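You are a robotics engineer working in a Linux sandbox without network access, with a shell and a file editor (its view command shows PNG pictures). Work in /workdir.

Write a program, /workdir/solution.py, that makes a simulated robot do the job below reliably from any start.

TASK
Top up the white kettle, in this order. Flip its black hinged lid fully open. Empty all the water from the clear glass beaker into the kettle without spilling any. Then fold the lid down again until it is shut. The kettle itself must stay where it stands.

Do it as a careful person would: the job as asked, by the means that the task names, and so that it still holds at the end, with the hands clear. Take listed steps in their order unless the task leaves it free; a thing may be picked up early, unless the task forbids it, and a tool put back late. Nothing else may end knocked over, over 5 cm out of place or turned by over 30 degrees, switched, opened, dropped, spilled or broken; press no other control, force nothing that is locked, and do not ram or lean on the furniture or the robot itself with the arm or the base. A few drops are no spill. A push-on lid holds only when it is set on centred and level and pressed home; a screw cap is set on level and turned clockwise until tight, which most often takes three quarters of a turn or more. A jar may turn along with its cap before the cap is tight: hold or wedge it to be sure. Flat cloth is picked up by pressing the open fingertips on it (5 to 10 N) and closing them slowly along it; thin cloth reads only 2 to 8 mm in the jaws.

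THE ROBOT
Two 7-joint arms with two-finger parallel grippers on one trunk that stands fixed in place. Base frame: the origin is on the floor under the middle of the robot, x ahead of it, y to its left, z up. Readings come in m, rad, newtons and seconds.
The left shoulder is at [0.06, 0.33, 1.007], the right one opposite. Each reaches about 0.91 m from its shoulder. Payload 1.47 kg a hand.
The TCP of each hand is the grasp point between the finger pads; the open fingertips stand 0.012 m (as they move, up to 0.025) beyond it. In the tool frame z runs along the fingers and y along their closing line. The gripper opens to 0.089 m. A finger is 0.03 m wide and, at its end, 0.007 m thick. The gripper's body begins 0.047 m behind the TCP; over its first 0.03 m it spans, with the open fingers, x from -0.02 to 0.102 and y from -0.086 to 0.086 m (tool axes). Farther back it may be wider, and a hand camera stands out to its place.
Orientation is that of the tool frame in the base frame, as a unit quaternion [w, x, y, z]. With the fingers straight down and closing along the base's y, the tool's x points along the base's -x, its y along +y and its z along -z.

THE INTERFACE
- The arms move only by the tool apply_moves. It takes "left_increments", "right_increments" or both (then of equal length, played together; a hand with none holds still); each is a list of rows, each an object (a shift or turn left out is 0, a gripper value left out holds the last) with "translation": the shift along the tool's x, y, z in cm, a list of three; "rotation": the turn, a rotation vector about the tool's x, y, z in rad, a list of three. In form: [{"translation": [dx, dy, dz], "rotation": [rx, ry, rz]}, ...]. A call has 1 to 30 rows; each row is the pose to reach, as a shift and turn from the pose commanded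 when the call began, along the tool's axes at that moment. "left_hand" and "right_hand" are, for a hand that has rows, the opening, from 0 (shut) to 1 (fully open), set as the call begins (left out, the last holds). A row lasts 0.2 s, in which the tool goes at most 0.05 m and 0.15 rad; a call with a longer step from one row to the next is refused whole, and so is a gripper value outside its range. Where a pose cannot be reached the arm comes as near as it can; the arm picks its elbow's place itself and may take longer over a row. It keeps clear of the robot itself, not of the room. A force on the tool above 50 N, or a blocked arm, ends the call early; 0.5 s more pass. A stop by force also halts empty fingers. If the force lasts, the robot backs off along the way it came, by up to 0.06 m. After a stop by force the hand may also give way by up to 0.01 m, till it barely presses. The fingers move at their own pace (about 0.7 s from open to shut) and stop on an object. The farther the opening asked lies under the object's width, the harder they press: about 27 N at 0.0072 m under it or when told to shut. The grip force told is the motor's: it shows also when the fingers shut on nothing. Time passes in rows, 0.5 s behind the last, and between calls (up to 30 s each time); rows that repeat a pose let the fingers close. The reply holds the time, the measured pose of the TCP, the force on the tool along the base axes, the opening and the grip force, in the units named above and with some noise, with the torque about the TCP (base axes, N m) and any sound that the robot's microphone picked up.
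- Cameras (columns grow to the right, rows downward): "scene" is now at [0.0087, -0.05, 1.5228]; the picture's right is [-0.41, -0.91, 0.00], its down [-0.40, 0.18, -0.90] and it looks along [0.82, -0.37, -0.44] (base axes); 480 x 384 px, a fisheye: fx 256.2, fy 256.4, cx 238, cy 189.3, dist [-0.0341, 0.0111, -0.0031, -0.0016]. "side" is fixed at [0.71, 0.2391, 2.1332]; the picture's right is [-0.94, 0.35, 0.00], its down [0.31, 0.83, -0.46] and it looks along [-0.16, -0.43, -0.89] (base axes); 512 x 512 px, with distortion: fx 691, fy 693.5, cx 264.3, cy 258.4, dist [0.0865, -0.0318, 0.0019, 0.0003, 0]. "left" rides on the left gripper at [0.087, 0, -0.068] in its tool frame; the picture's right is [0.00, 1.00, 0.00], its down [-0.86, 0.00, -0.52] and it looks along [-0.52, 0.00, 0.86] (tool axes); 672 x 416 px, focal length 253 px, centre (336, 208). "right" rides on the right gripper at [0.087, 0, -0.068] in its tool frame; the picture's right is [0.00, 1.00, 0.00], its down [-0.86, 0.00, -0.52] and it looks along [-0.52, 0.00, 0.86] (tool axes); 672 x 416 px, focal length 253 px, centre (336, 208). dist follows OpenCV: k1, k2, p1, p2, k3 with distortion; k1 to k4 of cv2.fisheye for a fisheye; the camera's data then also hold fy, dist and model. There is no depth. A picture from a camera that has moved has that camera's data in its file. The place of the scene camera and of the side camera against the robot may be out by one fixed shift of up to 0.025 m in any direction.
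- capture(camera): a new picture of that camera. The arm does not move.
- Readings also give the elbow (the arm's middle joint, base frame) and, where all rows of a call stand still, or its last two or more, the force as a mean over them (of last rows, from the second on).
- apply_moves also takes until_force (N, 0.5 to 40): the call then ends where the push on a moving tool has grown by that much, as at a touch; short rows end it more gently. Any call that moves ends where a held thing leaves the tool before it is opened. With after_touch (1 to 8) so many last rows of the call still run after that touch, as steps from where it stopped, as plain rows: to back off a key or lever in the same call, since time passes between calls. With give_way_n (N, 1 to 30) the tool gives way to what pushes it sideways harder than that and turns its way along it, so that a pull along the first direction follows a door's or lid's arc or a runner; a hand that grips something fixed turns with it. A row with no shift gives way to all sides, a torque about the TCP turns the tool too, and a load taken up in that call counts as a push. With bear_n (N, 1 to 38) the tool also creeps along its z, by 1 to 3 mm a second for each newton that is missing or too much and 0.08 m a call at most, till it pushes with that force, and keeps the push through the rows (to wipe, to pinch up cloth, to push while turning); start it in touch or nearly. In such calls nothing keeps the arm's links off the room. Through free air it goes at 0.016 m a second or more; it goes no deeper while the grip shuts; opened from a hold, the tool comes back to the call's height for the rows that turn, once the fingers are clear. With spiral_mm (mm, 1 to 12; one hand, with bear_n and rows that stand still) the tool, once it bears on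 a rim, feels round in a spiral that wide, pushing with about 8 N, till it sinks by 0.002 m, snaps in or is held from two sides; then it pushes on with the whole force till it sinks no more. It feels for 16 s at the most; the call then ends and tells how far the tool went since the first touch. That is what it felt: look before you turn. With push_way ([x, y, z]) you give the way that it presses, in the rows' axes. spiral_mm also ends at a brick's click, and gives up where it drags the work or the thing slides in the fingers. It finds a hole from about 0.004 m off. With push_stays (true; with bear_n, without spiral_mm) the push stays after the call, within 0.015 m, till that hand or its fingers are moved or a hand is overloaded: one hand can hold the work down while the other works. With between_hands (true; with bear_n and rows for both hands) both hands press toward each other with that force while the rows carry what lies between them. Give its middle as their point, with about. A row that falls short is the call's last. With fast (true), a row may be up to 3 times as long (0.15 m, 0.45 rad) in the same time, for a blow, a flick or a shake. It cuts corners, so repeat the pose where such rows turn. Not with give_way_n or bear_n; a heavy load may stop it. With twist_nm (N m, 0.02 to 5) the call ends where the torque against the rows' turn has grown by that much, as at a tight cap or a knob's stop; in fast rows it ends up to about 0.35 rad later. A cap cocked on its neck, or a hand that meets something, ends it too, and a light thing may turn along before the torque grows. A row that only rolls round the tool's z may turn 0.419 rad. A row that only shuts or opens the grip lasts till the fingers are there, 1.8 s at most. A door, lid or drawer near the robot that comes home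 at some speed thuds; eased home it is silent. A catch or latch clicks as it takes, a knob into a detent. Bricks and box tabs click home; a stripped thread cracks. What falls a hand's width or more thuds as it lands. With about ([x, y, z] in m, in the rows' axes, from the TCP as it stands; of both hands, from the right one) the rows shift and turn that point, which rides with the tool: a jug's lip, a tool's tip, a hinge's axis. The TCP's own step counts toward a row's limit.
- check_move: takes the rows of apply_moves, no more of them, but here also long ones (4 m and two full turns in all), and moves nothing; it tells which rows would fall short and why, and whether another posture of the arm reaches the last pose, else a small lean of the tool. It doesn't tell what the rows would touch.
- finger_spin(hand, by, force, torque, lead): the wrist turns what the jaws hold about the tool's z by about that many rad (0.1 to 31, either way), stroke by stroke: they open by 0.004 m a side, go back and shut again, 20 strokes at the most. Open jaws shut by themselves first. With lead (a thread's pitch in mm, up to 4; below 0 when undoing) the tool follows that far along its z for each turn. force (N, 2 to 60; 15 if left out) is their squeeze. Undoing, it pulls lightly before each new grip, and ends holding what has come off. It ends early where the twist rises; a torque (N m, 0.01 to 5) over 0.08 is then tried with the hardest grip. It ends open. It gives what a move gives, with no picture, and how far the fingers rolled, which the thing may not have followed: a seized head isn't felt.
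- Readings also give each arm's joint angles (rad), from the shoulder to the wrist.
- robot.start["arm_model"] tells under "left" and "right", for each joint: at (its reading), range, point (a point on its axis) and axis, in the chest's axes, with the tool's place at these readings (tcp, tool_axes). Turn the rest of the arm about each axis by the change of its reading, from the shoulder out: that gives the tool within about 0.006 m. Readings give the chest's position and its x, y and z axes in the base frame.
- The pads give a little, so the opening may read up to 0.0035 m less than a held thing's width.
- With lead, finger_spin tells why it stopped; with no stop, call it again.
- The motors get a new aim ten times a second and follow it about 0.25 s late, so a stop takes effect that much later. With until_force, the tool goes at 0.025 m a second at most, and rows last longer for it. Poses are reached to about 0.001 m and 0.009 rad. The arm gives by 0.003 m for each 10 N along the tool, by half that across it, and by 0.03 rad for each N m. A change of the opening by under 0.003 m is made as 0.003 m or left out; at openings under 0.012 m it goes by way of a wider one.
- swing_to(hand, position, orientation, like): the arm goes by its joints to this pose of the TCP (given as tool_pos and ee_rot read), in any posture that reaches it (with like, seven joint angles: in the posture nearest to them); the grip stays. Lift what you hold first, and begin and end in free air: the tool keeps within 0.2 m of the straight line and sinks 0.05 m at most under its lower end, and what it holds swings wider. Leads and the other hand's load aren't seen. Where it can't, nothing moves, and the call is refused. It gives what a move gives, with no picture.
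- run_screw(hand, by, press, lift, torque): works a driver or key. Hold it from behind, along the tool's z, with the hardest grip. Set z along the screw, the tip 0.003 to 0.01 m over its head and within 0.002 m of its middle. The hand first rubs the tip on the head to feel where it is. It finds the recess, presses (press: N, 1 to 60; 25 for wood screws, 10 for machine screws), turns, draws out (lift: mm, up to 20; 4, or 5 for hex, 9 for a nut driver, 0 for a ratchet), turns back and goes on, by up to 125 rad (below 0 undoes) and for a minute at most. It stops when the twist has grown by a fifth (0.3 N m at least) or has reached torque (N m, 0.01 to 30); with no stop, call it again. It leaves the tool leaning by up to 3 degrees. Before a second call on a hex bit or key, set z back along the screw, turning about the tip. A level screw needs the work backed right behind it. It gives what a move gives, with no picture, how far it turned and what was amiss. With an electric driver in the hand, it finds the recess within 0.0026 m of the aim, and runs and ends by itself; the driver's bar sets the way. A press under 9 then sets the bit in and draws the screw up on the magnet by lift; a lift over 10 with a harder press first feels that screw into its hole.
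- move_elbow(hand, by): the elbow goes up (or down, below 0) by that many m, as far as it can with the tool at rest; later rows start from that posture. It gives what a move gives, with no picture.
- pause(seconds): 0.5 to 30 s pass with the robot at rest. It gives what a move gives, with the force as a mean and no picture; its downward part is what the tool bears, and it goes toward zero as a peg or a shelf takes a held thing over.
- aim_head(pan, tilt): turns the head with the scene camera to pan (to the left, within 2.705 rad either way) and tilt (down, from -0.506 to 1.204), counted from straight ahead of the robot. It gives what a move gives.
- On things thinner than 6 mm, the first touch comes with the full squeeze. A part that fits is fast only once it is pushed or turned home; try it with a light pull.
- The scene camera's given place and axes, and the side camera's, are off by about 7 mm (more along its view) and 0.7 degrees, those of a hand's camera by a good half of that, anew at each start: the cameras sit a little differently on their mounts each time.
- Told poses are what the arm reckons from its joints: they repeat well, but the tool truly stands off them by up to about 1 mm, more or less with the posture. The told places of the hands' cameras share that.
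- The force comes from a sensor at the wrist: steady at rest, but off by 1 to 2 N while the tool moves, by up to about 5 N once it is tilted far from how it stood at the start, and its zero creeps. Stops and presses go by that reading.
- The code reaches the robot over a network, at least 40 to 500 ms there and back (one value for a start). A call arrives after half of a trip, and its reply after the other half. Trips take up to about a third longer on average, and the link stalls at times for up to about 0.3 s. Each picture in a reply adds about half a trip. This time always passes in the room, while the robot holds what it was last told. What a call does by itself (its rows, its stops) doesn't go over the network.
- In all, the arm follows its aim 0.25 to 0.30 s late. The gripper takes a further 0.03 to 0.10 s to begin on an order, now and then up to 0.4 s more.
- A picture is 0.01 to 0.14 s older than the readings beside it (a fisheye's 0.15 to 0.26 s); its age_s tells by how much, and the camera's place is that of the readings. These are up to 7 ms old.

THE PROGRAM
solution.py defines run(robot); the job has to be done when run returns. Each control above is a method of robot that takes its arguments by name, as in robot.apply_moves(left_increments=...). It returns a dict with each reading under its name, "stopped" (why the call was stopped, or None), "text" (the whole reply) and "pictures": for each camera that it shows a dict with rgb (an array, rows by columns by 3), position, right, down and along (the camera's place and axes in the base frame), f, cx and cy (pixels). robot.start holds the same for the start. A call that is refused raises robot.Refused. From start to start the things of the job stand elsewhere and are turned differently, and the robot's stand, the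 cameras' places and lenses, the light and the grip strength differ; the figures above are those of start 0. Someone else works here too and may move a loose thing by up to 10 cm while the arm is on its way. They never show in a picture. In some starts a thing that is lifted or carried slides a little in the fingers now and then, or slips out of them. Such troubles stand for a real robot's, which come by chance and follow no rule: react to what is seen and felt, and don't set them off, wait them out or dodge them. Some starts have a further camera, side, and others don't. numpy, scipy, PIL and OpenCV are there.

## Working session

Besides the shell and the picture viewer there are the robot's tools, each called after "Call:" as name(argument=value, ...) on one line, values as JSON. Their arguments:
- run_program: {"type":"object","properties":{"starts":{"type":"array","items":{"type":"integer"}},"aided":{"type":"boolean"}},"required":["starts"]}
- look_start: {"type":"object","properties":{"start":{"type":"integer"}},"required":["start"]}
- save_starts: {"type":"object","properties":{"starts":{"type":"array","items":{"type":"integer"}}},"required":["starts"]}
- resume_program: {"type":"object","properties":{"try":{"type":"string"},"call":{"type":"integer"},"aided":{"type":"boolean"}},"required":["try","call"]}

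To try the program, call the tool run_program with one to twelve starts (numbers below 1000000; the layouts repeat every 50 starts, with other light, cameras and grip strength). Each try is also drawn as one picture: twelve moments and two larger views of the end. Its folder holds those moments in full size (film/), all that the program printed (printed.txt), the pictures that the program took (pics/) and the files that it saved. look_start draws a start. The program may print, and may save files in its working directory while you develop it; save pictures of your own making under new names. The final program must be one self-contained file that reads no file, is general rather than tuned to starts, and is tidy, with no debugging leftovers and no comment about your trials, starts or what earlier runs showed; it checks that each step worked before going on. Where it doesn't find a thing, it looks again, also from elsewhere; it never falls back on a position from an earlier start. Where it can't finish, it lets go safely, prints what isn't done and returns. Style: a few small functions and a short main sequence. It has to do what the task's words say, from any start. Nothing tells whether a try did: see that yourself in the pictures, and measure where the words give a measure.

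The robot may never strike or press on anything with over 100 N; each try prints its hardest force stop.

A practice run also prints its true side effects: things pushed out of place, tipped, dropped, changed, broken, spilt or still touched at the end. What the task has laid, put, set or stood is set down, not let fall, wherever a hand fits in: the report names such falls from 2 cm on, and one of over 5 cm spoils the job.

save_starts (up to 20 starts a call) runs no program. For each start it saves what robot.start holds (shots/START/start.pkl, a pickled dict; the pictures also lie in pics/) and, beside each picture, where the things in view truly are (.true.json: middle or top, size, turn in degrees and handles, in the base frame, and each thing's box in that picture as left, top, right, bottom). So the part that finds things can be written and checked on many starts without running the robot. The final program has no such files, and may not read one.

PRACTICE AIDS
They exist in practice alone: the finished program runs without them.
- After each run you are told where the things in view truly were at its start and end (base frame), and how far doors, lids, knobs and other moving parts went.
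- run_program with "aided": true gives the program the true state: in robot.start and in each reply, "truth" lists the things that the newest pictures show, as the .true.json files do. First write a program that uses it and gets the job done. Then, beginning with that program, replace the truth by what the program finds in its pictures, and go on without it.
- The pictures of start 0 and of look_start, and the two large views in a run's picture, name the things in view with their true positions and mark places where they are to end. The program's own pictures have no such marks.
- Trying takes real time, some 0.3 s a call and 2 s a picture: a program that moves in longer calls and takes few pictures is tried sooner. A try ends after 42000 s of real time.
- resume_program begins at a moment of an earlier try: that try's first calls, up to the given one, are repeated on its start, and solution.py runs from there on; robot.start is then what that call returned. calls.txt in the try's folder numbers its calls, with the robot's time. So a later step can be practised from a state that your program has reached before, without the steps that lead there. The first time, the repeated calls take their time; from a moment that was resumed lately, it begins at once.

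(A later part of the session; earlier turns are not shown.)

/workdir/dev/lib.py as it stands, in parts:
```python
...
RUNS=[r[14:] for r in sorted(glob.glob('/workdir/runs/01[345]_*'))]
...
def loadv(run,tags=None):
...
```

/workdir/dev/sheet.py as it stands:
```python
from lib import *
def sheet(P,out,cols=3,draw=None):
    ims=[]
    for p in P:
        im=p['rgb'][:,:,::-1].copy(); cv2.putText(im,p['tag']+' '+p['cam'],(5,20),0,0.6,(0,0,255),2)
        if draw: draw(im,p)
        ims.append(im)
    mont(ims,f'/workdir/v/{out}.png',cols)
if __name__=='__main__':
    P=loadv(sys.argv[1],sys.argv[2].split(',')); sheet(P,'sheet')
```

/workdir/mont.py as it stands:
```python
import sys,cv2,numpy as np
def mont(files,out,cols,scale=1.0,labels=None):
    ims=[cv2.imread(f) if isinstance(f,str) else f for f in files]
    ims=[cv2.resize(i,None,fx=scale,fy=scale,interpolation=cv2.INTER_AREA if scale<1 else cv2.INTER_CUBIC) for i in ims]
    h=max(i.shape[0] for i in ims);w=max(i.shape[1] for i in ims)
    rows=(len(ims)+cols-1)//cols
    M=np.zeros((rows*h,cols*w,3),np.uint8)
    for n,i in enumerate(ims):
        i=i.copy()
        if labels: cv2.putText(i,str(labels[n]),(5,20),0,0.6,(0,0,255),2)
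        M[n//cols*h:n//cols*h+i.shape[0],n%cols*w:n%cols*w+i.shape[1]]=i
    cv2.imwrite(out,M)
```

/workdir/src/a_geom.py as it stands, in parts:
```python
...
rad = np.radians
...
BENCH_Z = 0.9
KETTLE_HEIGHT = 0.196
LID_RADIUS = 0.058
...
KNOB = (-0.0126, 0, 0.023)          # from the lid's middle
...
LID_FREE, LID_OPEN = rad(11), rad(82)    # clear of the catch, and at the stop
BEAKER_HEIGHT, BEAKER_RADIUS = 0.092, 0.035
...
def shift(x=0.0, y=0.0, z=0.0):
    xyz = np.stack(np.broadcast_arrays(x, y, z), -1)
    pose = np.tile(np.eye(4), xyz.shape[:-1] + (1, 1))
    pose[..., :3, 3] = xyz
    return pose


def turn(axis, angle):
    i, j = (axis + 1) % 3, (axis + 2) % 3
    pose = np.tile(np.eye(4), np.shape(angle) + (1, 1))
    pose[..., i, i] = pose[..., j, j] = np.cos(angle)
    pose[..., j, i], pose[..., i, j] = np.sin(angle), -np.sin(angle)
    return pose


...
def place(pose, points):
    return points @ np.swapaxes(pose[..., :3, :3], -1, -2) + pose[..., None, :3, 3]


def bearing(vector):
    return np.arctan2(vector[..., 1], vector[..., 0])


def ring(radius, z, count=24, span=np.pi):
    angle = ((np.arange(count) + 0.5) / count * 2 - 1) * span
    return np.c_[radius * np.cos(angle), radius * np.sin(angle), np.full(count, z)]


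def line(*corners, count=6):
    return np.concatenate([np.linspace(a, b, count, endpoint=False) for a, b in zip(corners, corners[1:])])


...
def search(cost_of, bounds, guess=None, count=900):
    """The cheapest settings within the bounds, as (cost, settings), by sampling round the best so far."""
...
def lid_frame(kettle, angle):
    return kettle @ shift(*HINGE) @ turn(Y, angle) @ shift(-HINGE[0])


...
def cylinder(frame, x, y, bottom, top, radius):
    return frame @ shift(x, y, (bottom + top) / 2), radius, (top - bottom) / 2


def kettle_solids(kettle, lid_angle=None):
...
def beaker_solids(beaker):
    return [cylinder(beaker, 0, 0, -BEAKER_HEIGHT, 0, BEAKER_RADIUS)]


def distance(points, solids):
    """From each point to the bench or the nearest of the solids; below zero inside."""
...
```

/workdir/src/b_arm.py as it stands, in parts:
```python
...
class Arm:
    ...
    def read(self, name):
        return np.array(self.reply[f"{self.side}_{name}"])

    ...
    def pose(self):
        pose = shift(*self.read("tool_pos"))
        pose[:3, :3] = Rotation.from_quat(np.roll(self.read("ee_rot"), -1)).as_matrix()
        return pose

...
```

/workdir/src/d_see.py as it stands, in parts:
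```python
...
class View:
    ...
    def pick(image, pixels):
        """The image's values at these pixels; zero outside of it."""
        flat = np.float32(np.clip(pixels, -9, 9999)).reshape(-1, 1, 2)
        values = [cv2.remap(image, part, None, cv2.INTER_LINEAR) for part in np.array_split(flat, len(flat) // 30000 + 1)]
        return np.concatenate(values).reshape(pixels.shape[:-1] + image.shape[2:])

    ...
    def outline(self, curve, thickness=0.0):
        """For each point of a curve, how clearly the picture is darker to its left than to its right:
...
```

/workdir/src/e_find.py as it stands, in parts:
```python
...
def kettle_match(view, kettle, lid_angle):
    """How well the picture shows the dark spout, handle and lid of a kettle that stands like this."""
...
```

```bash
cd /workdir/dev && export OMP_NUM_THREADS=1 && cat > tmouth.py <<'E'
from sheet import *
D=[]
for run in RUNS:
    D+=[(run,p) for p in loadv(run,['carried','first','over after 82']) if p['tag']!='first again']
R=np.arange(0.048,0.062,0.001); print(R)
for tag in('carried','first','over after 82'):
  for z in(0.19,0.194,0.198):
    print(tag,z,np.mean([[p['view'].outline(place(p['K'],ring(r,z,48,2.4))).mean() for r in R] for _,p in D if p['tag']==tag],0).round(2))
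x,y=np.mgrid[-0.1:0.1:0.002,-0.1:0.1:0.002]
for run,p in D:
    if p['tag'][0]=='o': continue
    v=p['view']; s=v.outline(place(p['K']@shift(x,y),ring(0.054,0.195,48,2.4))).mean(-1); d=np.hypot(x,y); i=np.argmax(s)
    k=kettle_match(v,p['K']@shift(x,y),p['lid']); j=np.argmax(k)
    print(run,p['tag'],'mouth %.2f far %.2f best at %d | kettle %.2f far %.2f best at %d'%(s[d<0.006].max(),s[d>0.02].max(),d.flat[i]*1000,k[d<0.006].max(),k[d>0.02].max(),d.flat[j]*1000))
E
time python tmouth.py
```

```text
[0.048 0.049 0.05  0.051 0.052 0.053 0.054 0.055 0.056 0.057 0.058 0.059 0.06  0.061]
carried 0.19 [-0.1  -0.09 -0.08 -0.07 -0.05 -0.03 -0.01  0.01  0.02  0.04  0.05  0.04  0.03  0.  ]
carried 0.194 [-0.1  -0.08 -0.06 -0.03  0.    0.05  0.09  0.12  0.11  0.07  0.02 -0.01 -0.03 -0.04]
carried 0.198 [-0.07 -0.04 -0.    0.04  0.07  0.1   0.11  0.1   0.08  0.05  0.   -0.04 -0.08 -0.1 ]
first 0.19 [-0.21 -0.2  -0.18 -0.16 -0.12 -0.07 -0.01  0.07  0.16  0.21  0.15  0.07 -0.01 -0.06]
first 0.194 [-0.19 -0.17 -0.15 -0.1  -0.05  0.02  0.12  0.22  0.2   0.1   0.01 -0.05 -0.09 -0.11]
first 0.198 [-0.16 -0.13 -0.08 -0.01  0.07  0.19  0.24  0.15  0.04 -0.05 -0.07 -0.11 -0.13 -0.13]
over after 82 0.19 [-0.22 -0.23 -0.23 -0.2  -0.16 -0.09 -0.02  0.04  0.09  0.11  0.11  0.08  0.04 -0.02]
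over after 82 0.194 [-0.25 -0.24 -0.21 -0.15 -0.06  0.03  0.12  0.17  0.18  0.13  0.06 -0.01 -0.08 -0.12]
over after 82 0.198 [-0.24 -0.2  -0.13 -0.05  0.06  0.16  0.23  0.23  0.16  0.05 -0.05 -0.13 -0.17 -0.17]
013_start1 carried mouth 0.61 far 0.06 best at 2 | kettle 0.29 far 0.00 best at 4
013_start17 carried mouth -0.13 far 0.06 best at 103 | kettle -0.03 far 0.08 best at 125
014_start0 carried mouth 0.27 far 0.15 best at 4 | kettle 0.10 far 0.03 best at 2
014_start13 carried mouth 0.23 far 0.12 best at 4 | kettle 0.07 far 0.03 best at 2
014_start2 carried mouth 0.08 far 0.22 best at 83 | kettle -0.03 far 0.02 best at 83
014_start20 carried mouth 0.39 far 0.13 best at 4 | kettle 0.25 far 0.07 best at 2
014_start21 carried mouth 0.30 far 0.07 best at 2 | kettle 0.10 far 0.03 best at 2
014_start28 carried mouth 0.07 far 0.09 best at 62 | kettle 0.08 far 0.06 best at 0
014_start33 carried mouth 0.46 far 0.04 best at 2 | kettle 0.27 far 0.01 best at 2
014_start36 carried mouth 0.20 far 0.04 best at 4 | kettle 0.11 far 0.01 best at 2
014_start37 carried mouth 0.13 far 0.09 best at 2 | kettle 0.05 far 0.01 best at 6
014_start4 carried mouth -0.04 far 0.11 best at 41 | kettle 0.13 far 0.04 best at 2
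014_start6 carried mouth 0.23 far 0.11 best at 2 | kettle 0.17 far 0.04 best at 2
014_start7 carried mouth 0.30 far 0.10 best at 0 | kettle 0.25 far 0.04 best at 2
015_start10 carried mouth 0.37 far 0.05 best at 4 | kettle 0.22 far 0.02 best at 2
015_start10 first mouth 0.19 far 0.04 best at 4 | kettle 0.05 far 0.06 best at 6
015_start11 carried mouth 0.37 far 0.16 best at 2 | kettle 0.27 far 0.02 best at 4
015_start11 first mouth 0.25 far 0.01 best at 0 | kettle 0.03 far 0.05 best at 10
015_start15 carried mouth 0.06 far 0.04 best at 2 | kettle 0.02 far 0.03 best at 32
015_start15 first mouth 0.26 far 0.06 best at 2 | kettle 0.01 far 0.09 best at 98
015_start18 carried mouth 0.00 far 0.04 best at 16 | kettle 0.00 far 0.03 best at 70
015_start18 first mouth 0.28 far 0.03 best at 0 | kettle 0.03 far 0.03 best at 10
015_start22 carried mouth 0.50 far 0.08 best at 2 | kettle 0.29 far 0.09 best at 4
015_start22 first mouth 0.26 far 0.01 best at 2 | kettle 0.03 far 0.02 best at 7
015_start25 carried mouth 0.28 far 0.25 best at 2 | kettle 0.17 far 0.03 best at 2
015_start25 first mouth 0.31 far 0.17 best at 2 | kettle 0.02 far 0.07 best at 6
015_start27 carried mouth -0.05 far 0.07 best at 111 | kettle 0.01 far 0.09 best at 140
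015_start27 first mouth 0.26 far 0.06 best at 4 | kettle 0.00 far 0.04 best at 8
015_start30 carried mouth 0.31 far 0.11 best at 2 | kettle 0.47 far 0.03 best at 2
015_start30 first mouth 0.28 far 0.09 best at 4 | kettle 0.01 far 0.03 best at 6
015_start38 carried mouth -0.05 far 0.05 best at 67 | kettle 0.07 far 0.05 best at 2
015_start38 first mouth 0.30 far 0.06 best at 2 | kettle -0.00 far 0.03 best at 14
015_start8 carried mouth 0.34 far 0.02 best at 2 | kettle 0.17 far 0.02 best at 4
015_start8 first mouth 0.34 far 0.28 best at 2 | kettle 0.09 far 0.06 best at 4
real	0m10.834s
user	0m8.927s
sys	0m1.392s
```

```bash
cd /workdir && export OMP_NUM_THREADS=1 && cat > src/e_find.py <<'E'
def bench_grid(step, height=0.0):
    """Level frames over the bench, all round the robot."""
    x, y = np.mgrid[-0.4:1.1:step, -1.1:1.1:step]
    return shift(x, y, BENCH_Z + height)


def peaks(grid, score, count):
    """The frames within the arms' reach where the score has its highest local maxima."""
    reach = np.hypot(grid[..., X, 3], np.abs(grid[..., Y, 3]) - 0.33)
    top = (score == ndimage.maximum_filter(score, 7)) & (reach < 0.95)
    return grid[top][np.argsort(-score[top])[:count]]


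def kettle_match(view, kettle, lid_angle):
    """How well the picture shows the dark spout, handle and lid of a kettle that stands like this."""
    spout = line((-0.044, 0.032, 0.197), (-0.076, 0, 0.197), (-0.044, -0.032, 0.197))
    handle = line((0.075, 0, 0.184), (0.1, 0, 0.183), (0.114, 0, 0.176), (0.123, 0, 0.155), (0.122, 0, 0.07), count=4)
    lid = lid_frame(kettle, lid_angle)
    top_seen = ((view.pose[:3, 3] - lid[..., :3, 3]) * lid[..., :3, Z]).sum(-1) > 0
    rim = place(lid, ring(LID_RADIUS - 0.002, 0.001, 32, 2.4))
    rim = np.where(top_seen[..., None, None], rim, rim[..., ::-1, :])
    parts = [view.outline(place(kettle, spout)), view.outline(rim, 0.002),
             view.outline(place(kettle, handle), 0.011), view.outline(place(kettle, handle[::-1]), 0.011)]
    return sum(part.sum(-1) for part in parts) / sum(part.shape[-1] for part in parts)


def kettle_places(views):
    """The likeliest poses of the kettle, best first."""
    grid, mouth = bench_grid(0.008), ring(LID_RADIUS - 0.002, KETTLE_HEIGHT, 16)
    places = peaks(grid, sum(view.outline(place(grid, mouth)).mean(-1) for view in views), 20)
    poses = places[:, None] @ turn(Z, rad(np.arange(0, 360, 4)))
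    match = np.max([sum(kettle_match(view, poses, angle) for view in views) for angle in (0, LID_OPEN)], 0)
    return [poses[i, match[i].argmax()] for i in np.argsort(-match.max(1))[:3]]


def fit_kettle(views, near):
    """The kettle's pose close to the given one and its lid's angle, as (match, pose, angle)."""
    def pose_of(settings):
        return near @ shift(*settings[:2]) @ turn(Z, settings[2])

    def cost_of(settings):
        return -np.mean([kettle_match(view, pose_of(settings), settings[3]) for view in views], 0)

    angles = rad(np.arange(0, 86))
    angle = angles[cost_of([0, 0, 0, angles]).argmin()]
    bounds = [(-0.015, 0.015), (-0.015, 0.015), (-0.15, 0.15), (max(angle - 0.3, 0), angle + 0.3)]
    cost, best = search(cost_of, bounds, np.r_[0, 0, 0, angle], 1500)
    return -cost, pose_of(best), best[3]


def mouth_missing(view, kettle):
    """Whether the picture shows that the kettle's mouth is not where it should be."""
    x, y = np.mgrid[-0.006:0.007:0.002, -0.006:0.007:0.002]
    mouth = place(kettle @ shift(x, y), ring(LID_RADIUS - 0.004, KETTLE_HEIGHT + 0.002, 48, 2.4))
    return view.outline(mouth).mean(-1).max() < 0.2 * view.at(view.clear, mouth).mean() - 0.03


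def beaker_match(view, beaker):
    """How well the picture shows the grey outline of a beaker that stands like this."""
    eye = view.pose[:3, 3] - beaker[..., :3, 3]
    half = np.arccos(np.minimum(BEAKER_RADIUS / np.hypot(eye[..., X], eye[..., Y]), 1))[..., None]
    along, ones = (np.arange(8) + 0.5) / 8, np.ones(8)
    angle = np.concatenate([half * (2 * along - 1), half * ones, half + 2 * along * (np.pi - half), -half * ones], -1)
    angle, depth = angle + bearing(eye)[..., None], np.r_[ones, 1 - along, 0 * ones, along]    # foot, side, rim, side
    radius = BEAKER_RADIUS - 0.002 * depth
    outline = np.broadcast_arrays(radius * np.cos(angle), radius * np.sin(angle), (0.003 - BEAKER_HEIGHT) * depth)
    return view.outline(beaker[..., None, :3, 3] + np.stack(outline, -1)).mean(-1)


def beaker_places(views, solids):
    """The likeliest poses of the beaker where none of the solids stands, best first."""
    grid = bench_grid(0.007, BEAKER_HEIGHT)
    free = distance(grid[..., :3, 3], solids) > 0.005
    return list(peaks(grid, np.where(free, sum(beaker_match(view, grid) for view in views), -9), 3))


def fit_beaker(views, near):
    """The standing beaker's pose close to the given one, as (match, pose)."""
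    cost, best = search(lambda offset: -np.mean([beaker_match(view, shift(*offset) @ near) for view in views], 0),
                        [(-0.015, 0.015), (-0.015, 0.015)])
    return -cost, shift(*best) @ near


def fit_grip(view, grip):
    """The tool's pose in the frame of the held beaker, which may have slid down, by its faint rim."""
    down, right = np.gradient(cv2.GaussianBlur(view.colour[..., 0], (0, 0), 0.9))
    grain = np.dstack([right ** 2 - down ** 2, 2 * right * down]) / (right ** 2 + down ** 2 + 1e-5)[..., None]

    def along_grain(beaker, radius):
        pixels = view.pixels(place(beaker, ring(radius, 0, 90, 2.4)))[0]
        angle = 2 * bearing(np.gradient(pixels, axis=-2))
        return -(view.pick(grain, pixels) * np.stack([np.cos(angle), np.sin(angle)], -1)).sum(-1).mean(-1)

    def cost_of(slide):
        beaker = view.tool @ np.linalg.inv(grip) @ shift(*slide)
        return 0.5 * along_grain(beaker, BEAKER_RADIUS + 0.003) - along_grain(beaker, BEAKER_RADIUS + 0.0007)

    cost, slide = search(cost_of, [(-0.005, 0.005), (-0.005, 0.005), (-0.03, 0.004)], np.zeros(3), 5000)
    return -cost, shift(*-slide) @ grip


def find_clutter(views):
    """Cylinders round bottles, jars and the like: over places that are coloured in every picture of them."""
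    x, y, z = np.mgrid[-0.4:1.1:0.01, -1.1:1.1:0.01, 0.06:0.25:0.01]
    points = np.stack([x, y, BENCH_Z + z], -1)
    seen = sum(view.at(view.clear, points) for view in views)
    tinted = sum(view.at(view.tinted * view.clear, points) for view in views)
    top = np.where((seen > 2.5) & (tinted > 0.9 * seen), z, 0).max(-1)
    labels, count = ndimage.label(top > 0, np.ones((3, 3)))
    solids = []
    for part in (labels == label for label in range(1, count + 1)):
        spots = points[part][:, 0, :2]
        if len(spots) > 3:
            solids.append(cylinder(shift(z=BENCH_Z), *spots.mean(0), 0, top[part].max() + 0.03, 0.038))
    return solids
E
cat > dev/tb.py <<'E'
from lib import *
def err(K,T): 
    d=np.linalg.inv(T)@K; return np.r_[d[:2,3]*1000,np.degrees(bearing(d[:3,0]))].round(1)
E={}
for run in RUNS[int(sys.argv[1])::2]:
    P=loadv(run); V=lambda *t:[p['view'] for p in P if p['tag'] in t]; G=lambda t:[p for p in P if p['tag']==t]
    B=P[0]['B']; K=P[0]['K']; s=run
    C=kettle_places(V('survey')); s+=' K0 %d'%np.linalg.norm(err(C[0],K))
    m,k,a=fit_kettle(V('over kettle'),kettle_places(V('over kettle'))[0]); s+=' K %.2f %s %.1f'%(m,err(k,K),np.degrees(a))
    m,k,a=fit_kettle(V('over kettle','near knob 0'),k); s+=' n %.2f %s'%(kettle_match(V('near knob 0')[0],k,a),err(k,K)); E.setdefault('k',[]).append(err(k,K))
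    p=G('over after 82')[0]; W=V('over after 82','home after 82'); m,k2,a=fit_kettle(W,kettle_places(W)[0]); s+=' open %.2f %s %.1f'%(m,err(k2,p['K']),np.degrees(a-p['lid']))
    if G('near knob 82'): m,k2,a=fit_kettle(W+V('near knob 82'),k2); s+=' n %.2f'%kettle_match(V('near knob 82')[0],k2,a)
    W=V('survey','over kettle'); cl=find_clutter(W); C=beaker_places(W,cl+kettle_solids(k)); s+=' B0 %s'%[int(np.linalg.norm(err(c,B))) for c in C]
    cl=find_clutter(W+V('over beaker')); C=beaker_places(V('over beaker'),cl+kettle_solids(k)); R=[fit_beaker(V('over beaker'),c) for c in C]; b=R[0][1]; s+=' B %s %s'%(np.round([r[0] for r in R],2),err(b,B)[:2])
    s+=' any %.2f'%fit_beaker(V('over beaker'),beaker_places(V('over beaker'),beaker_solids(b))[0])[0]
    m,b2=fit_beaker(V('near beaker')[:1],b); s+=' n %.2f %s'%(m,err(b2,B)[:2]); m,b3=fit_beaker(V('near beaker','over beaker'),b); s+=' %.2f'%beaker_match(V('near beaker')[0],b3)
    E.setdefault('b',[]).append(np.r_[err(b,B)[:2],err(b2,B)[:2],err(b3,B)[:2]])
    s+=' %s %d'%([bool(mouth_missing(p['view'],p['K'])) for p in G('first')],len(cl))
    print(s,flush=True)
for k,v in E.items(): print(k,np.mean(v,0),np.std(v,0))
E
cd dev; (python tb.py 0 > /tmp/o0 & python tb.py 1 > /tmp/o1; wait); cat /tmp/o0 /tmp/o1
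```

```text
013_start1 K0 8 K 0.50 [ 2.4  0.2 -0.2] 3.0 n 0.28 [ 1.7 -0.2 -0.1] open 0.25 [-4.4 -1.4  0.2] 1.3 n 0.26 B0 [1, 538, 641] B [0.44 0.22 0.16] [-2.3  0.6] any 0.22 n 0.37 [-1.1  0.7] 0.36 [] 7
014_start0 K0 8 K 0.46 [ 1.1  0.  -0.6] 2.2 n 0.40 [ 1.1 -0.3 -0.5] open 0.29 [ 1.6 -0.2  0.1] -0.2 n 0.32 B0 [1, 608, 1554] B [0.48 0.1  0.08] [ 0.6 -0.3] any 0.14 n 0.46 [0.1 0.1] 0.45 [] 7
014_start2 K0 4 K 0.41 [-1.5 -1.5  0.3] 3.2 n 0.41 [-1.  -0.8  0.5] open 0.48 [1.3 0.3 0.4] -1.5 n 0.38 B0 [2, 569, 760] B [0.51 0.11 0.1 ] [-0.9 -0.9] any 0.23 n 0.46 [1.9 1.4] 0.37 [] 8
014_start21 K0 5 K 0.50 [2.8 0.3 0.1] 1.7 n 0.44 [2.4 0.3 0.3] open 0.39 [ 2.7 -0.4  1.3] -0.6 n 0.38 B0 [9, 593, 1066] B [0.46 0.1  0.07] [0.6 2.6] any 0.19 n 0.46 [0.6 1.2] 0.42 [] 7
014_start33 K0 5 K 0.55 [ 1.8  2.4 -0.7] 1.9 n 0.26 [ 1.6  2.  -0.5] open 0.25 [-1.7  1.1 -0.3] 1.2 n 0.17 B0 [6, 198, 669] B [0.5  0.14 0.11] [ 0.1 -0. ] any 0.14 n 0.51 [3.4 2. ] 0.40 [] 6
014_start37 K0 1 K 0.59 [-0.3  0.3 -0.4] 1.3 n 0.50 [-0.7  0.1 -0.4] open 0.47 [-0.6  0.7 -0.3] -0.7 n 0.25 B0 [3, 783, 779] B [0.47 0.15 0.11] [-0.7 -0.1] any 0.15 n 0.39 [-0.9 -0.2] 0.39 [] 5
014_start6 K0 4 K 0.36 [-1.5 -0.2 -0.2] 23.1 n 0.48 [-1.1 -0.1  0.3] open 0.50 [-0.6  1.3 -0.5] -1.8 n 0.24 B0 [6, 373, 251] B [0.48 0.2  0.2 ] [ 2.4 -0.3] any 0.32 n 0.45 [ 1.3 -0.1] 0.44 [] 6
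015_start10 K0 5 K 0.48 [-0.1  2.  -0.9] 1.8 n 0.47 [ 0.5  2.3 -1. ] open 0.39 [-1.6  3.2 -0.4] 0.4 n 0.32 B0 [3, 646, 844] B [0.51 0.16 0.14] [-0.5  0.3] any 0.16 n 0.50 [2.9 0.1] 0.43 [False] 5
015_start15 K0 6 K 0.51 [ 0.6 -0.1  0.3] 1.3 n 0.52 [-0.3 -0.2  0.3] open 0.47 [-0.9 -0.1 -0.7] -1.2 n 0.34 B0 [5, 1474, 956] B [0.49 0.13 0.06] [ 0.1 -0.9] any 0.24 n 0.51 [-0.2  0.3] 0.49 [False] 7
015_start22 K0 2 K 0.48 [ 0.5  0.7 -0. ] 1.6 n 0.49 [ 0.4  0.7 -0.1] open 0.35 [ 0.5  1.6 -0.3] -0.1 n 0.36 B0 [1, 718, 262] B [0.45 0.15 0.1 ] [-2.9  0. ] any 0.15 n 0.46 [-0.4  0.3] 0.44 [False] 5
015_start27 K0 11 K 0.54 [ 0.7  1.  -0.9] 0.7 n 0.54 [ 1.1  1.2 -0.8] open 0.40 [ 2.8  3.3 -2.3] -2.8 n 0.42 B0 [3, 471, 1416] B [0.47 0.09 0.09] [-1.2 -2.1] any 0.28 n 0.49 [-0.8 -0.9] 0.48 [False] 7
015_start30 K0 5 K 0.53 [-0.7  1.  -0.6] 2.4 n 0.27 [-0.7  1.1 -0.6] open 0.48 [-2.6  0.3 -0.2] 0.2 n 0.21 B0 [1, 967, 1397] B [0.51 0.13 0.11] [ 1.7 -0.9] any 0.32 n 0.46 [ 0.6 -0.2] 0.45 [False] 7
015_start38 K0 6 K 0.43 [-1.8 -0.8  0.4] 3.0 n 0.25 [-1.4  0.5  0.2] open 0.45 [-1.   1.8  0.1] -0.7 n 0.01 B0 [4, 340, 374] B [0.46 0.06 0.06] [ 1.2 -3. ] any 0.12 n 0.44 [ 0.2 -2.5] 0.44 [False] 6
k [ 0.277  0.508 -0.185] [1.186 0.888 0.464]
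b [-0.138 -0.385  0.585  0.169  0.308  0.015] [1.448 1.281 1.372 1.069 1.132 1.137]
013_start17 K0 6 K 0.56 [-1.2 -0.3  0. ] 1.8 n 0.25 [-0.8 -0.1  0.3] open 0.31 [-2.7  0.1 -0.4] -0.3 n 0.33 B0 [1, 783, 561] B [0.5  0.12 0.09] [1.  0.5] any 0.31 n 0.41 [ 0.8 -0. ] 0.40 [] 8
014_start13 K0 4 K 0.07 [ 285.8 -247.7  -29.8] 0.0 n 0.00 [ 285.8 -247.6  -29.7] open 0.45 [ 0.4 -2.6  0.8] -1.3 n 0.38 B0 [2, 495, 764] B [0.47 0.17 0.14] [-0.1 -1.5] any 0.17 n 0.46 [0.5 0.2] 0.43 [] 6
014_start20 K0 3 K 0.40 [-1.9  0.3  0.3] 3.2 n 0.54 [-2.2 -0.4 -0.3] open 0.57 [-4.  -0.6 -0.2] -0.0 n 0.27 B0 [3, 491, 446] B [0.49 0.11 0.11] [ 0.8 -0.9] any 0.25 n 0.46 [ 1.6 -2.6] 0.41 [] 6
014_start28 K0 6 K 0.51 [1.5 0.2 0.5] 1.1 n 0.42 [2.  0.6 0.4] open 0.30 [ 0.6  1.  -0.4] -0.7 n 0.39 B0 [2, 489, 372] B [0.51 0.12 0.09] [ 0.4 -0.1] any 0.24 n 0.48 [ 2.  -0.4] 0.45 [] 6
014_start36 K0 7 K 0.53 [ 0.5 -1.   0.2] 2.2 n 0.31 [ 0.1 -0.9  0.1] open 0.27 [-2.2 -1.5  0.5] 1.1 n 0.28 B0 [1, 528, 1331] B [0.5  0.12 0.11] [ 0.1 -1. ] any 0.32 n 0.45 [ 0.1 -1. ] 0.45 [] 6
014_start4 K0 6 K 0.51 [-0.  -0.7 -0.4] 2.3 n 0.49 [ 0.2 -1.  -0.3] open 0.36 [-0.1 -1.4  0.4] -0.2 n 0.38 B0 [5, 557, 1082] B [0.51 0.06 0.09] [-0.1  1. ] any 0.29 n 0.41 [ 0.6 -0.2] 0.38 [] 7
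014_start7 K0 4 K 0.10 [ 158.6  458.4 -103.8] 5.2 n 0.00 [ 158.6  458.2 -103.8] open 0.50 [1.4 0.9 0.5] -1.4 n 0.36 B0 [1, 475, 379] B [0.47 0.17 0.14] [-1.3 -0.5] any 0.17 n 0.46 [-0.5  0.1] 0.46 [] 7
015_start11 K0 5 K 0.47 [-2.6 -1.8  0.9] 2.8 n 0.14 [-2.5 -1.   0.7] open 0.48 [-0.1  1.3 -0.1] -1.0 n 0.21 B0 [8, 348, 741] B [0.53 0.08 0.05] [-0.  -1.2] any 0.23 n 0.45 [-0.1 -0.5] 0.44 [False] 6
015_start18 K0 5 K 0.53 [ 0.5 -1.4 -0.1] 1.8 n 0.26 [ 0.5 -0.9 -0.2] open 0.48 [-1.9  0.  -0.5] -0.9 n 0.31 B0 [5, 1441, 1407] B [0.48 0.12 0.07] [-0.3  2.5] any 0.30 n 0.48 [-0.2 -0. ] 0.37 [False] 7
015_start25 K0 2 K 0.53 [ 1.4 -2.1  0.4] 1.2 n 0.48 [ 1.8 -1.8  0.5] open 0.49 [ 1.  -3.5  0.8] -1.1 n 0.39 B0 [5, 1161, 452] B [0.5  0.17 0.12] [-1.4  0.2] any 0.25 n 0.48 [-0.1 -0.5] 0.47 [False] 4
015_start29 K0 2 K 0.54 [-1.2 -1.   0.2] 1.5 n 0.49 [-1.6 -0.9  0.3] open 0.51 [-0.8  0.9 -0.9] -1.4 B0 [5, 239, 544] B [0.52 0.15 0.12] [ 0.9 -0.1] any 0.22 n 0.52 [2. 1.] 0.50 [] 6
015_start32 K0 1 K 0.48 [ 0.6 -1.   0.7] 1.1 n 0.47 [-0.3 -1.3  0.6] open 0.60 [-0.5 -1.5  0.2] -0.9 B0 [1, 447, 482] B [0.5  0.17 0.16] [-0.   0.7] any 0.28 n 0.47 [1.4 0.4] 0.46 [] 7
015_start8 K0 3 K 0.53 [-0.3 -0.2 -0.2] 1.1 n 0.50 [-0.1 -0.4 -0.4] open 0.39 [-2.6 -0.4 -0.1] 0.3 n 0.28 B0 [2, 1223, 1003] B [0.5  0.08 0.07] [ 0.1 -1.8] any 0.25 n 0.43 [ 0.8 -0.5] 0.41 [False] 7
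k [ 33.962  15.577 -10.138] [ 84.062 143.61   28.178]
b [ 0.008 -0.169  0.685 -0.308  0.392 -0.2  ] [0.701 1.132 0.815 0.818 0.744 0.782]
```

```bash
cd /workdir && export OMP_NUM_THREADS=1 && python - <<'E'
s=open('src/e_find.py').read()
a=s.index('def bench_grid'); b=s.index('def fit_kettle')
s='''def bench_grid(around=None):
    """Level frames on the bench: coarse all round the robot, or fine round a pose."""
    if around is None:
        return shift(*np.mgrid[-0.4:1.1:0.007, -1.1:1.1:0.007], BENCH_Z)
    return shift(*around[:2, 3]) @ shift(*np.mgrid[-0.14:0.14:0.0025, -0.14:0.14:0.0025], BENCH_Z)


def peaks(grid, score, count):
    """The frames within the arms' reach where the score has its highest local maxima."""
    reach = np.hypot(grid[..., X, 3], np.abs(grid[..., Y, 3]) - 0.33)
    top = (score == ndimage.maximum_filter(score, 7)) & (reach < 0.95)
    return grid[top][np.argsort(-score[top])[:count]]


MOUTH = ring(LID_RADIUS - 0.004, KETTLE_HEIGHT + 0.002, 32, 2.4)


def kettle_match(view, kettle, lid_angle):
    """How well the picture shows the dark lid, mouth, spout and handle of a kettle that stands like this."""
    spout = line((-0.044, 0.032, 0.197), (-0.076, 0, 0.197), (-0.044, -0.032, 0.197))
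    handle = line((0.075, 0, 0.184), (0.1, 0, 0.183), (0.114, 0, 0.176), (0.123, 0, 0.155), (0.122, 0, 0.07), count=4)
    lid, opened = lid_frame(kettle, lid_angle), np.sin(lid_angle)[..., None]
    top_seen = ((view.pose[:3, 3] - lid[..., :3, 3]) * lid[..., :3, Z]).sum(-1) > 0
    rim = place(lid, np.r_[ring(LID_RADIUS - 0.002, 0.001, 32, 2.4), line((-0.04, 0.03, 0), (-0.04, -0.04, 0), count=7)])
    rim = np.where(top_seen[..., None, None], rim, rim[..., ::-1, :])
    parts = [view.outline(rim, 0.002), opened * view.outline(place(kettle, MOUTH)), view.outline(place(kettle, spout)),
             view.outline(place(kettle, handle), 0.011), view.outline(place(kettle, handle[::-1]), 0.011)]
    return sum(part.sum(-1) for part in parts) / 100


def kettle_places(views, around=None):
    """The likeliest poses of the kettle, best first."""
    grid, disc = bench_grid(around), ring(LID_RADIUS - 0.002, KETTLE_HEIGHT + 0.002, 16)
    places = peaks(grid, sum(view.outline(place(grid, disc)).mean(-1) for view in views), 20)
    poses = places[:, None] @ turn(Z, rad(np.arange(0, 360, 3)))
    match = np.max([sum(kettle_match(view, poses, angle) for view in views) for angle in (0, LID_OPEN)], 0)
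    return [poses[i, match[i].argmax()] for i in np.argsort(-match.max(1))[:3]]


'''+s[b:]
s=s.replace("ring(LID_RADIUS - 0.004, KETTLE_HEIGHT + 0.002, 48, 2.4))","MOUTH)")
s=s.replace("def beaker_places(views, solids):","def beaker_places(views, solids, around=None):").replace("grid = bench_grid(0.007, BEAKER_HEIGHT)","grid = bench_grid(around) @ shift(z=BEAKER_HEIGHT)")
open('src/e_find.py','w').write(s)
E
cat > dev/tk.py <<'E'
from lib import *
def err(K,T): 
    d=np.linalg.inv(T)@K; return np.r_[d[:2,3]*1000,np.degrees(bearing(d[:3,0]))].round(1)
E={}
for run in RUNS[int(sys.argv[1])::2]:
    P=loadv(run); V=lambda *t:[p['view'] for p in P if p['tag'] in t]; G=lambda t:[p for p in P if p['tag']==t]
    B=P[0]['B']; K=P[0]['K']; s=run
    C=kettle_places(V('survey')); s+=' K0 %d'%np.linalg.norm(err(C[0],K))
    m,k,a=fit_kettle(V('over kettle'),kettle_places(V('over kettle'),C[0])[0]); s+=' K %.2f %s %.1f'%(m,err(k,K),np.degrees(a))
    m,k,a=fit_kettle(V('over kettle','near knob 0'),k); s+=' n %.2f %s %.1f'%(kettle_match(V('near knob 0')[0],k,a),err(k,K),np.degrees(a)); E.setdefault('k',[]).append(err(k,K))
    p=G('over after 82')[0]; W=V('over after 82','home after 82'); m,k2,a=fit_kettle(W,kettle_places(W,k)[0]); s+=' open %.2f %s %.1f'%(m,err(k2,p['K']),np.degrees(a-p['lid'])); E.setdefault('o',[]).append(np.r_[err(k2,p['K']),np.degrees(a-p['lid'])])
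    if G('near knob 82'): m,k2,a=fit_kettle(W+V('near knob 82'),k2); s+=' n %.2f %s %.1f'%(kettle_match(V('near knob 82')[0],k2,a),err(k2,p['K']),np.degrees(a-p['lid'])); E.setdefault('on',[]).append(np.r_[err(k2,p['K']),np.degrees(a-p['lid'])])
    s+=' none %.2f'%fit_kettle(V('over kettle'),kettle_places(V('over kettle'),shift(0,-0.25)@K)[0])[0]
    print(s,[bool(mouth_missing(p['view'],p['K'])) for p in G('first')],flush=True)
for k,v in E.items(): print(k,np.mean(v,0),np.std(v,0))
E
cd dev; (python tk.py 0 > /tmp/o0 & python tk.py 1 > /tmp/o1; wait); cat /tmp/o0 /tmp/o1
```

```text
013_start1 K0 7 K 0.38 [ 1.8  0.2 -0.3] 2.0 n 0.23 [ 1.2 -0.3 -0.2] 1.6 open 0.35 [-2.9 -1.5  0.2] -0.2 n 0.22 [-2.2 -1.2  0.6] 0.7 none 0.04 []
014_start0 K0 5 K 0.35 [ 0.7  0.  -0.6] 1.2 n 0.30 [ 0.7 -0.4 -0.4] 1.3 open 0.39 [2.2 0.1 0. ] 0.1 n 0.23 [ 2.8 -0.1 -0.2] -0.2 none 0.03 []
014_start2 K0 2 K 0.29 [-1.5 -1.5  0.4] 3.3 n 0.30 [-1.  -0.9  0.5] 3.0 open 0.48 [1.2 0.6 0.3] -1.3 n 0.34 [ 1.8 -0.1  0.2] -1.9 none 0.01 []
014_start21 K0 7 K 0.36 [2.6 0.1 0.3] 1.1 n 0.34 [1.9 0.3 0.3] 1.0 open 0.46 [ 2.6 -0.4  1.3] 0.4 n 0.32 [ 2.6 -0.1  1. ] 0.3 none 0.04 []
014_start33 K0 3 K 0.43 [ 1.5  2.3 -0.6] 1.1 n 0.18 [ 1.3  1.9 -0.4] 1.5 open 0.37 [ 0.2  1.5 -0.4] -0.6 n 0.06 [ 0.9  1.4 -0.5] -0.9 none 0.02 []
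014_start37 K0 3 K 0.41 [-0.5  0.3 -0.4] 1.6 n 0.40 [-1.1  0.1 -0.4] 0.7 open 0.45 [-0.4  0.8 -0.4] -2.1 n 0.19 [ 0.7  0.3 -0.5] -2.7 none 0.03 []
014_start6 K0 2 K 0.35 [-0.7 -0.4 -0.1] 3.4 n 0.34 [-1.1 -0.2  0.3] 1.5 open 0.49 [-0.5  0.9 -0.4] -2.5 n 0.24 [-1.   0.9 -0.4] -1.1 none 0.02 []
015_start10 K0 6 K 0.35 [-0.1  1.8 -0.8] 2.2 n 0.38 [ 0.6  2.3 -1. ] 1.3 open 0.42 [-1.2  3.8 -0.8] 1.6 n 0.29 [-0.4  3.5 -1.1] 1.2 none 0.04 [False]
015_start15 K0 1 K 0.36 [0.5 0.  0.2] 1.3 n 0.40 [-0.5 -0.2  0.3] 1.1 open 0.46 [-0.9 -0.4 -0.5] -1.3 n 0.22 [-0.2  0.4 -0.5] -1.7 none 0.03 [False]
015_start22 K0 7 K 0.36 [ 0.5  0.7 -0. ] 1.5 n 0.38 [ 0.5  0.8 -0.2] 1.2 open 0.44 [ 0.7  1.5 -0.3] 0.6 n 0.32 [ 0.9  1.7 -0.3] 0.4 none 0.01 [False]
015_start27 K0 6 K 0.39 [ 0.5  1.  -0.9] 0.6 n 0.37 [ 1.   1.2 -0.7] 0.0 open 0.43 [-0.1  1.2 -0.8] -2.7 n 0.36 [ 1.3  1.6 -0.9] -1.7 none 0.05 [False]
015_start30 K0 2 K 0.38 [-0.9  1.  -0.7] 2.6 n 0.21 [-0.9  1.  -0.6] 2.1 open 0.47 [-2.4  0.5 -0.4] -1.2 n 0.21 [-1.5  0.9 -0.6] -1.6 none 0.03 [False]
015_start38 K0 5 K 0.30 [-1.8 -0.8  0.6] 3.0 n 0.11 [-1.8 -0.   0.4] 4.6 open 0.45 [-1.1  2.4 -0.2] -0.6 n 0.05 [-1.2  1.8 -0.1] -0.4 none 0.01 [False]
k [ 0.062  0.431 -0.162] [1.127 0.912 0.46 ]
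o [-0.2    0.846 -0.185 -0.761] [1.547 1.285 0.532 1.196]
on [ 0.346  0.846 -0.254 -0.729] [1.514 1.141 0.554 1.133]
013_start17 K0 6 K 0.41 [-1.3 -0.4  0. ] 1.5 n 0.20 [-0.7  0.1  0.2] 0.7 open 0.35 [-2.5 -0.1 -0.3] -0.7 n 0.26 [-2.2  0.1  0.1] -0.8 none 0.05 []
014_start13 K0 3 K 0.40 [ 0.   0.  -0.3] 0.4 n 0.33 [ 1.  -0.3 -0.4] 0.0 open 0.46 [ 0.7 -2.2  0.6] -2.6 n 0.30 [ 1.2 -2.2  0.5] -2.8 none 0.03 []
014_start20 K0 1 K 0.29 [-2.   0.5  0.2] 3.8 n 0.43 [-2.3 -0.4 -0.4] 1.4 open 0.51 [-3.6 -0.4 -0.4] -1.0 n 0.24 [-3.7 -0.5 -0.2] -0.5 none 0.06 []
014_start28 K0 7 K 0.39 [1.4 0.2 0.5] 1.2 n 0.34 [2.  0.7 0.4] 0.8 open 0.37 [ 0.8  0.7 -0.3] 0.1 n 0.27 [ 1.6  0.6 -0.1] -0.3 none 0.03 []
014_start36 K0 4 K 0.40 [ 0.1 -0.8  0. ] 1.0 n 0.21 [-0.  -0.9  0.1] 1.0 open 0.38 [-0.3 -1.9  0.5] -0.8 n 0.23 [ 0.3 -1.5  0.3] -0.2 none 0.03 []
014_start4 K0 6 K 0.37 [-0.3 -0.6 -0.4] 2.1 n 0.38 [ 0.2 -1.  -0.3] 1.2 open 0.42 [-0.3 -1.3  0.4] 1.0 n 0.25 [ 0.1 -1.5  0.1] 0.7 none 0.03 []
014_start7 K0 1 K 0.26 [-1.3 -0.5 -0.3] 4.2 n 0.34 [-0.6 -0.1 -0.1] 2.6 open 0.49 [1.4 1.3 0.3] -1.6 n 0.29 [1.8 0.7 0.3] -1.7 none 0.02 []
015_start11 K0 3 K 0.34 [-2.7 -1.8  0.9] 3.4 n 0.10 [-2.6 -1.   0.6] 2.7 open 0.48 [-0.1  1.7 -0.3] -0.8 n 0.23 [-0.4  1.3 -0.5] -0.6 none 0.03 [False]
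015_start18 K0 4 K 0.38 [ 0.5 -1.4 -0.2] 1.4 n 0.21 [ 0.2 -0.9 -0.2] 2.6 open 0.47 [-1.9 -0.4 -0.3] -2.0 n 0.28 [-1.3  0.1  0.5] -2.3 none 0.03 [False]
015_start25 K0 3 K 0.38 [ 1.2 -2.   0.4] 1.7 n 0.37 [ 1.8 -1.8  0.5] 1.3 open 0.49 [ 1.3 -3.   0.6] -2.3 n 0.36 [ 2.1 -2.9  0.4] -2.9 none 0.03 [False]
015_start29 K0 1 K 0.39 [-1.3 -0.9  0.2] 1.6 n 0.39 [-1.8 -0.9  0.3] 0.8 open 0.50 [-0.6  0.7 -0.7] -2.5 none 0.05 []
015_start32 K0 4 K 0.35 [ 0.4 -1.1  0.7] 1.7 n 0.40 [-0.8 -1.4  0.7] 0.0 open 0.50 [-0.2 -1.4  0.1] -1.7 none 0.04 []
015_start8 K0 2 K 0.39 [-0.6 -0.2 -0.3] 1.1 n 0.37 [-0.3 -0.4 -0.3] 1.0 open 0.45 [-2.2 -0.3 -0. ] 0.9 n 0.22 [-1.5 -0.6 -0.3] 0.7 none 0.04 [False]
k [-0.3   -0.638  0.085] [1.359 0.636 0.378]
o [-0.577 -0.508  0.015 -1.083] [1.486 1.351 0.415 1.139]
on [-0.182 -0.582  0.1   -0.971] [1.759 1.25  0.322 1.231]
```

```bash
cd /workdir && cat runs/015_start29/printed.txt | tail -20; tail -6 runs/015_start29/calls.txt | cut -c1-600; ls runs/015_start29; tail -12 runs/015_start32/printed.txt; tail -4 runs/015_start32/calls.txt | cut -c1-600; cat dev/e8.py; cat runs/016_start10/printed.txt | tail -30
```

```text
lid left 2.3076028655609747e-07 [-200.946   62.838   62.822] 0.5083764087666033
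grip 0.0237 [-0.1  0.1  0.2]
lift [  0.1   0.7  -0.8  -0.8  -2.1  -5.   -8.1 -13.1 -13.  -15.  -14.9 -15.5 -15.5 -16.5]
open [  0.9  -1.4 -11.8]
81.9
grasp left 5.485431648406474 [ 38.719  21.343 -43.342   1.007 -33.948] [ 0.11  -0.005  0.055 -0.029  0.107]
f near [ 0.3 -0.7  0.8]
f at [ 0.  -0.6  0.5] grip 0.0693 [-0.2 -1.5  1.1] 27.9
weight [ 0.1 -0.2 -2. ]
Traceback (most recent call last):
  File "solution.py", line 506, in run
    a.follow(stops[1]@grip,0.02); a.follow(legs(stops[1:3],6)@grip,0.02,0.08); look(a,'carried'); print(T['glass beaker'])
    ~~~~~~~~^^^^^^^^^^^^^^^^^^^^
  File "solution.py", line 258, in follow
    raise Failed(f"the {self.side} arm stopped short ({self.reply['stopped'] or 'out of reach'})")
<run_path>.Failed: the left arm stopped short (stopped in row 7 (left hand): the held thing left the tool; the commanded pose is now the measured one)
72 129.9 s apply_moves
73 131.2 s pause
74 132.8 s apply_moves
75 134.6 s pause
76 134.8 s capture
77 137.0 s apply_moves
calls.txt
film
film.png
pics
pics.pkl
printed.txt
solution.py
weight [ 0.4  0.  -2.1]
Traceback (most recent call last):
  File "solution.py", line 506, in run
    a.follow(stops[1]@grip,0.02); a.follow(legs(stops[1:3],6)@grip,0.02,0.08); look(a,'carried'); print(T['glass beaker'])
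    ~~~~~~~~^^^^^^^^^^^^^^^^^^^^
  File "solution.py", line 258, in follow
    raise Failed(f"the {self.side} arm stopped short ({self.reply['stopped'] or 'out of reach'})")
<run_path>.Failed: the left arm stopped short (stopped in row 6 (left hand): the held thing left the tool; the commanded pose is now the measured one)
74 134.9 s apply_moves
75 136.7 s pause
76 137.0 s capture
77 139.3 s apply_moves
def run(robot):
    robot.start.setdefault('arm_model',MODEL)
    print(robot.pause(seconds=0.5)['left_wrist_force'])
    for c in('right','scene'):
        T=truth(robot.capture(camera=c)); print(T.get('kettle'),T.get('kettle lid'))
[0.2, 0.0, -16.4]
{'name': 'kettle', 'centre': [0.66, 0.178, 1.0], 'size': [0.219, 0.156, 0.196], 'yaw': -102.0, 'tilt': 3, 'foot_top_z': [0.897, 1.103], 'handles': [[0.64, 0.086, 1.01]]} {'name': 'kettle lid', 'centre': [0.665, 0.201, 1.102], 'handles': [[0.668, 0.215, 1.127]], 'moves': 'turns', 'axis': [0.98, -0.21, 0.0], 'pivot': [0.652, 0.144, 1.099], 'now': 0.2, 'shut_open': [0.0, 82.0]}
{'name': 'kettle', 'centre': [0.66, 0.178, 1.0], 'size': [0.219, 0.156, 0.196], 'yaw': -102.0, 'tilt': 3, 'foot_top_z': [0.897, 1.103], 'handles': [[0.64, 0.086, 1.01]]} {'name': 'kettle lid', 'centre': [0.665, 0.201, 1.102], 'handles': [[0.668, 0.215, 1.127]], 'moves': 'turns', 'axis': [0.98, -0.21, 0.0], 'pivot': [0.652, 0.144, 1.099], 'now': 0.2, 'shut_open': [0.0, 82.0]}
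```

```bash
cd /workdir/dev && export OMP_NUM_THREADS=1 && cat > tn.py <<'E'
from lib import *
rng=np.random.default_rng(1)
for run in RUNS[int(sys.argv[1])::2]:
    P=loadv(run,['near knob','near beaker']); s=run
    for p in P:
        v=p['view']; N=[]
        for d in (0.025,0.05,0.09):
            a=rng.uniform(0,7); S=shift(d*np.cos(a),d*np.sin(a))
            N.append(fit_beaker([v],S@p['B'])[0] if 'beaker' in p['tag'] else fit_kettle([v],S@p['K'])[0])
        if 'beaker' in p['tag']: s+=' |b %.2f %s'%(fit_beaker([v],p['B'])[0],np.round(N,2))
        else:
            m,k,a=fit_kettle([v],p['K']); kn=lambda k,a:(lid_frame(k,a)@shift(*KNOB))[:3,3]
            s+=' |%s %.2f %.0fmm %s'%(p['tag'][-2:],m,1000*np.linalg.norm(kn(k,a)-kn(p['K'],p['lid'])),np.round(N,2))
    print(s,flush=True)
E
(python tn.py 0 > /tmp/o0 & python tn.py 1 > /tmp/o1; wait); cat /tmp/o0 /tmp/o1
```

```text
013_start1 | 0 0.31 2mm [ 0.01 -0.07 -0.06] |b 0.37 [ 0.1  -0.06 -0.06] |82 0.24 1mm [ 0.08 -0.03  0.  ]
014_start0 | 0 0.32 2mm [ 0.09 -0.04 -0.04] |b 0.46 [ 0.19 -0.01 -0.07] |82 0.28 5mm [ 0.    0.04 -0.01]
014_start2 | 0 0.40 1mm [ 0.1  -0.02 -0.03] |b 0.46 [ 0.08 -0.04 -0.12] |82 0.36 0mm [ 0.21 -0.06 -0.03]
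014_start21 | 0 0.36 3mm [ 0.07 -0.04 -0.09] |b 0.46 [ 0.09 -0.05 -0.13] |82 0.37 1mm [ 0.17  0.09 -0.04]
014_start33 | 0 0.20 2mm [ 0.05 -0.03 -0.  ] |b 0.51 [ 0.19 -0.03  0.  ] |82 0.20 3mm [ 0.06  0.02 -0.08]
014_start37 | 0 0.42 1mm [ 0.15 -0.   -0.02] |b 0.39 [-0.02 -0.02  0.05] |82 0.31 1mm [ 0.06 -0.05 -0.02]
014_start6 | 0 0.37 1mm [ 0.13  0.01 -0.01] |b 0.45 [ 0.04 -0.02  0.01] |82 0.27 2mm [ 0.16  0.1  -0.01]
015_start10 | 0 0.39 3mm [ 0.12 -0.09  0.01] |b 0.50 [ 0.1  -0.05 -0.05] |82 0.40 2mm [ 0.28  0.04 -0.02]
015_start15 | 0 0.43 2mm [0.11 0.01 0.01] |b 0.51 [ 0.06 -0.06 -0.12] |82 0.33 1mm [ 0.23  0.02 -0.07]
015_start22 | 0 0.38 2mm [ 0.02 -0.06 -0.07] |b 0.46 [-0.04 -0.03 -0.06] |82 0.34 1mm [ 0.13 -0.04 -0.02]
015_start27 | 0 0.39 2mm [ 0.2  -0.   -0.04] |b 0.49 [ 0.07 -0.02 -0.06] |82 0.43 2mm [ 0.19  0.06 -0.02]
015_start30 | 0 0.22 3mm [0.11 0.04 0.03] |b 0.46 [ 0.05 -0.07 -0.1 ] |82 0.33 1mm [ 0.26  0.12 -0.04]
015_start38 | 0 0.24 5mm [ 0.06 -0.02  0.01] |b 0.44 [ 0.02 -0.08 -0.12] |82 0.28 2mm [ 0.13 -0.03  0.02]
013_start17 | 0 0.36 1mm [ 0.01 -0.05  0.01] |b 0.40 [ 0.07 -0.08 -0.07] |82 0.39 1mm [ 0.27 -0.01 -0.04]
014_start13 | 0 0.39 3mm [ 0.07 -0.06  0.  ] |b 0.46 [ 0.03 -0.02 -0.17] |82 0.38 4mm [ 0.13  0.11 -0.04]
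014_start20 | 0 0.45 3mm [ 0.13 -0.02 -0.04] |b 0.46 [ 0.11 -0.02 -0.09] |82 0.28 2mm [ 0.25 -0.04 -0.01]
014_start28 | 0 0.36 3mm [-0.   -0.04 -0.05] |b 0.48 [ 0.11 -0.1  -0.08] |82 0.33 11mm [ 0.29 -0.   -0.08]
014_start36 | 0 0.22 1mm [0.01 0.01 0.01] |b 0.45 [ 0.02 -0.08 -0.12] |82 0.27 1mm [ 0.09 -0.01 -0.03]
014_start4 | 0 0.39 2mm [ 0.12  0.02 -0.03] |b 0.41 [-0.02 -0.   -0.14] |82 0.37 2mm [ 0.23  0.1  -0.1 ]
014_start7 | 0 0.37 1mm [ 0.04 -0.01 -0.05] |b 0.46 [ 0.11  0.05 -0.01] |82 0.33 1mm [0.24 0.   0.01]
015_start11 | 0 0.28 3mm [ 0.06 -0.01  0.02] |b 0.45 [ 0.08 -0.09 -0.07] |82 0.29 0mm [0.29 0.01 0.  ]
015_start18 | 0 0.43 1mm [ 0.14 -0.01 -0.05] |b 0.48 [ 0.04 -0.1  -0.14] |82 0.39 3mm [ 0.28  0.07 -0.05]
015_start25 | 0 0.39 3mm [ 0.14 -0.04 -0.04] |b 0.48 [ 0.1  -0.05 -0.  ] |82 0.43 3mm [ 0.43 -0.02  0.01]
015_start29 | 0 0.41 2mm [0.1  0.   0.02] |b 0.52 [ 0.1  -0.04  0.06]
015_start32 | 0 0.42 2mm [ 0.12 -0.01  0.  ] |b 0.47 [ 0.07 -0.05 -0.07]
015_start8 | 0 0.38 2mm [ 0.04  0.01 -0.03] |b 0.43 [-0.03 -0.05 -0.13] |82 0.35 2mm [ 0.13 -0.01 -0.04]
```

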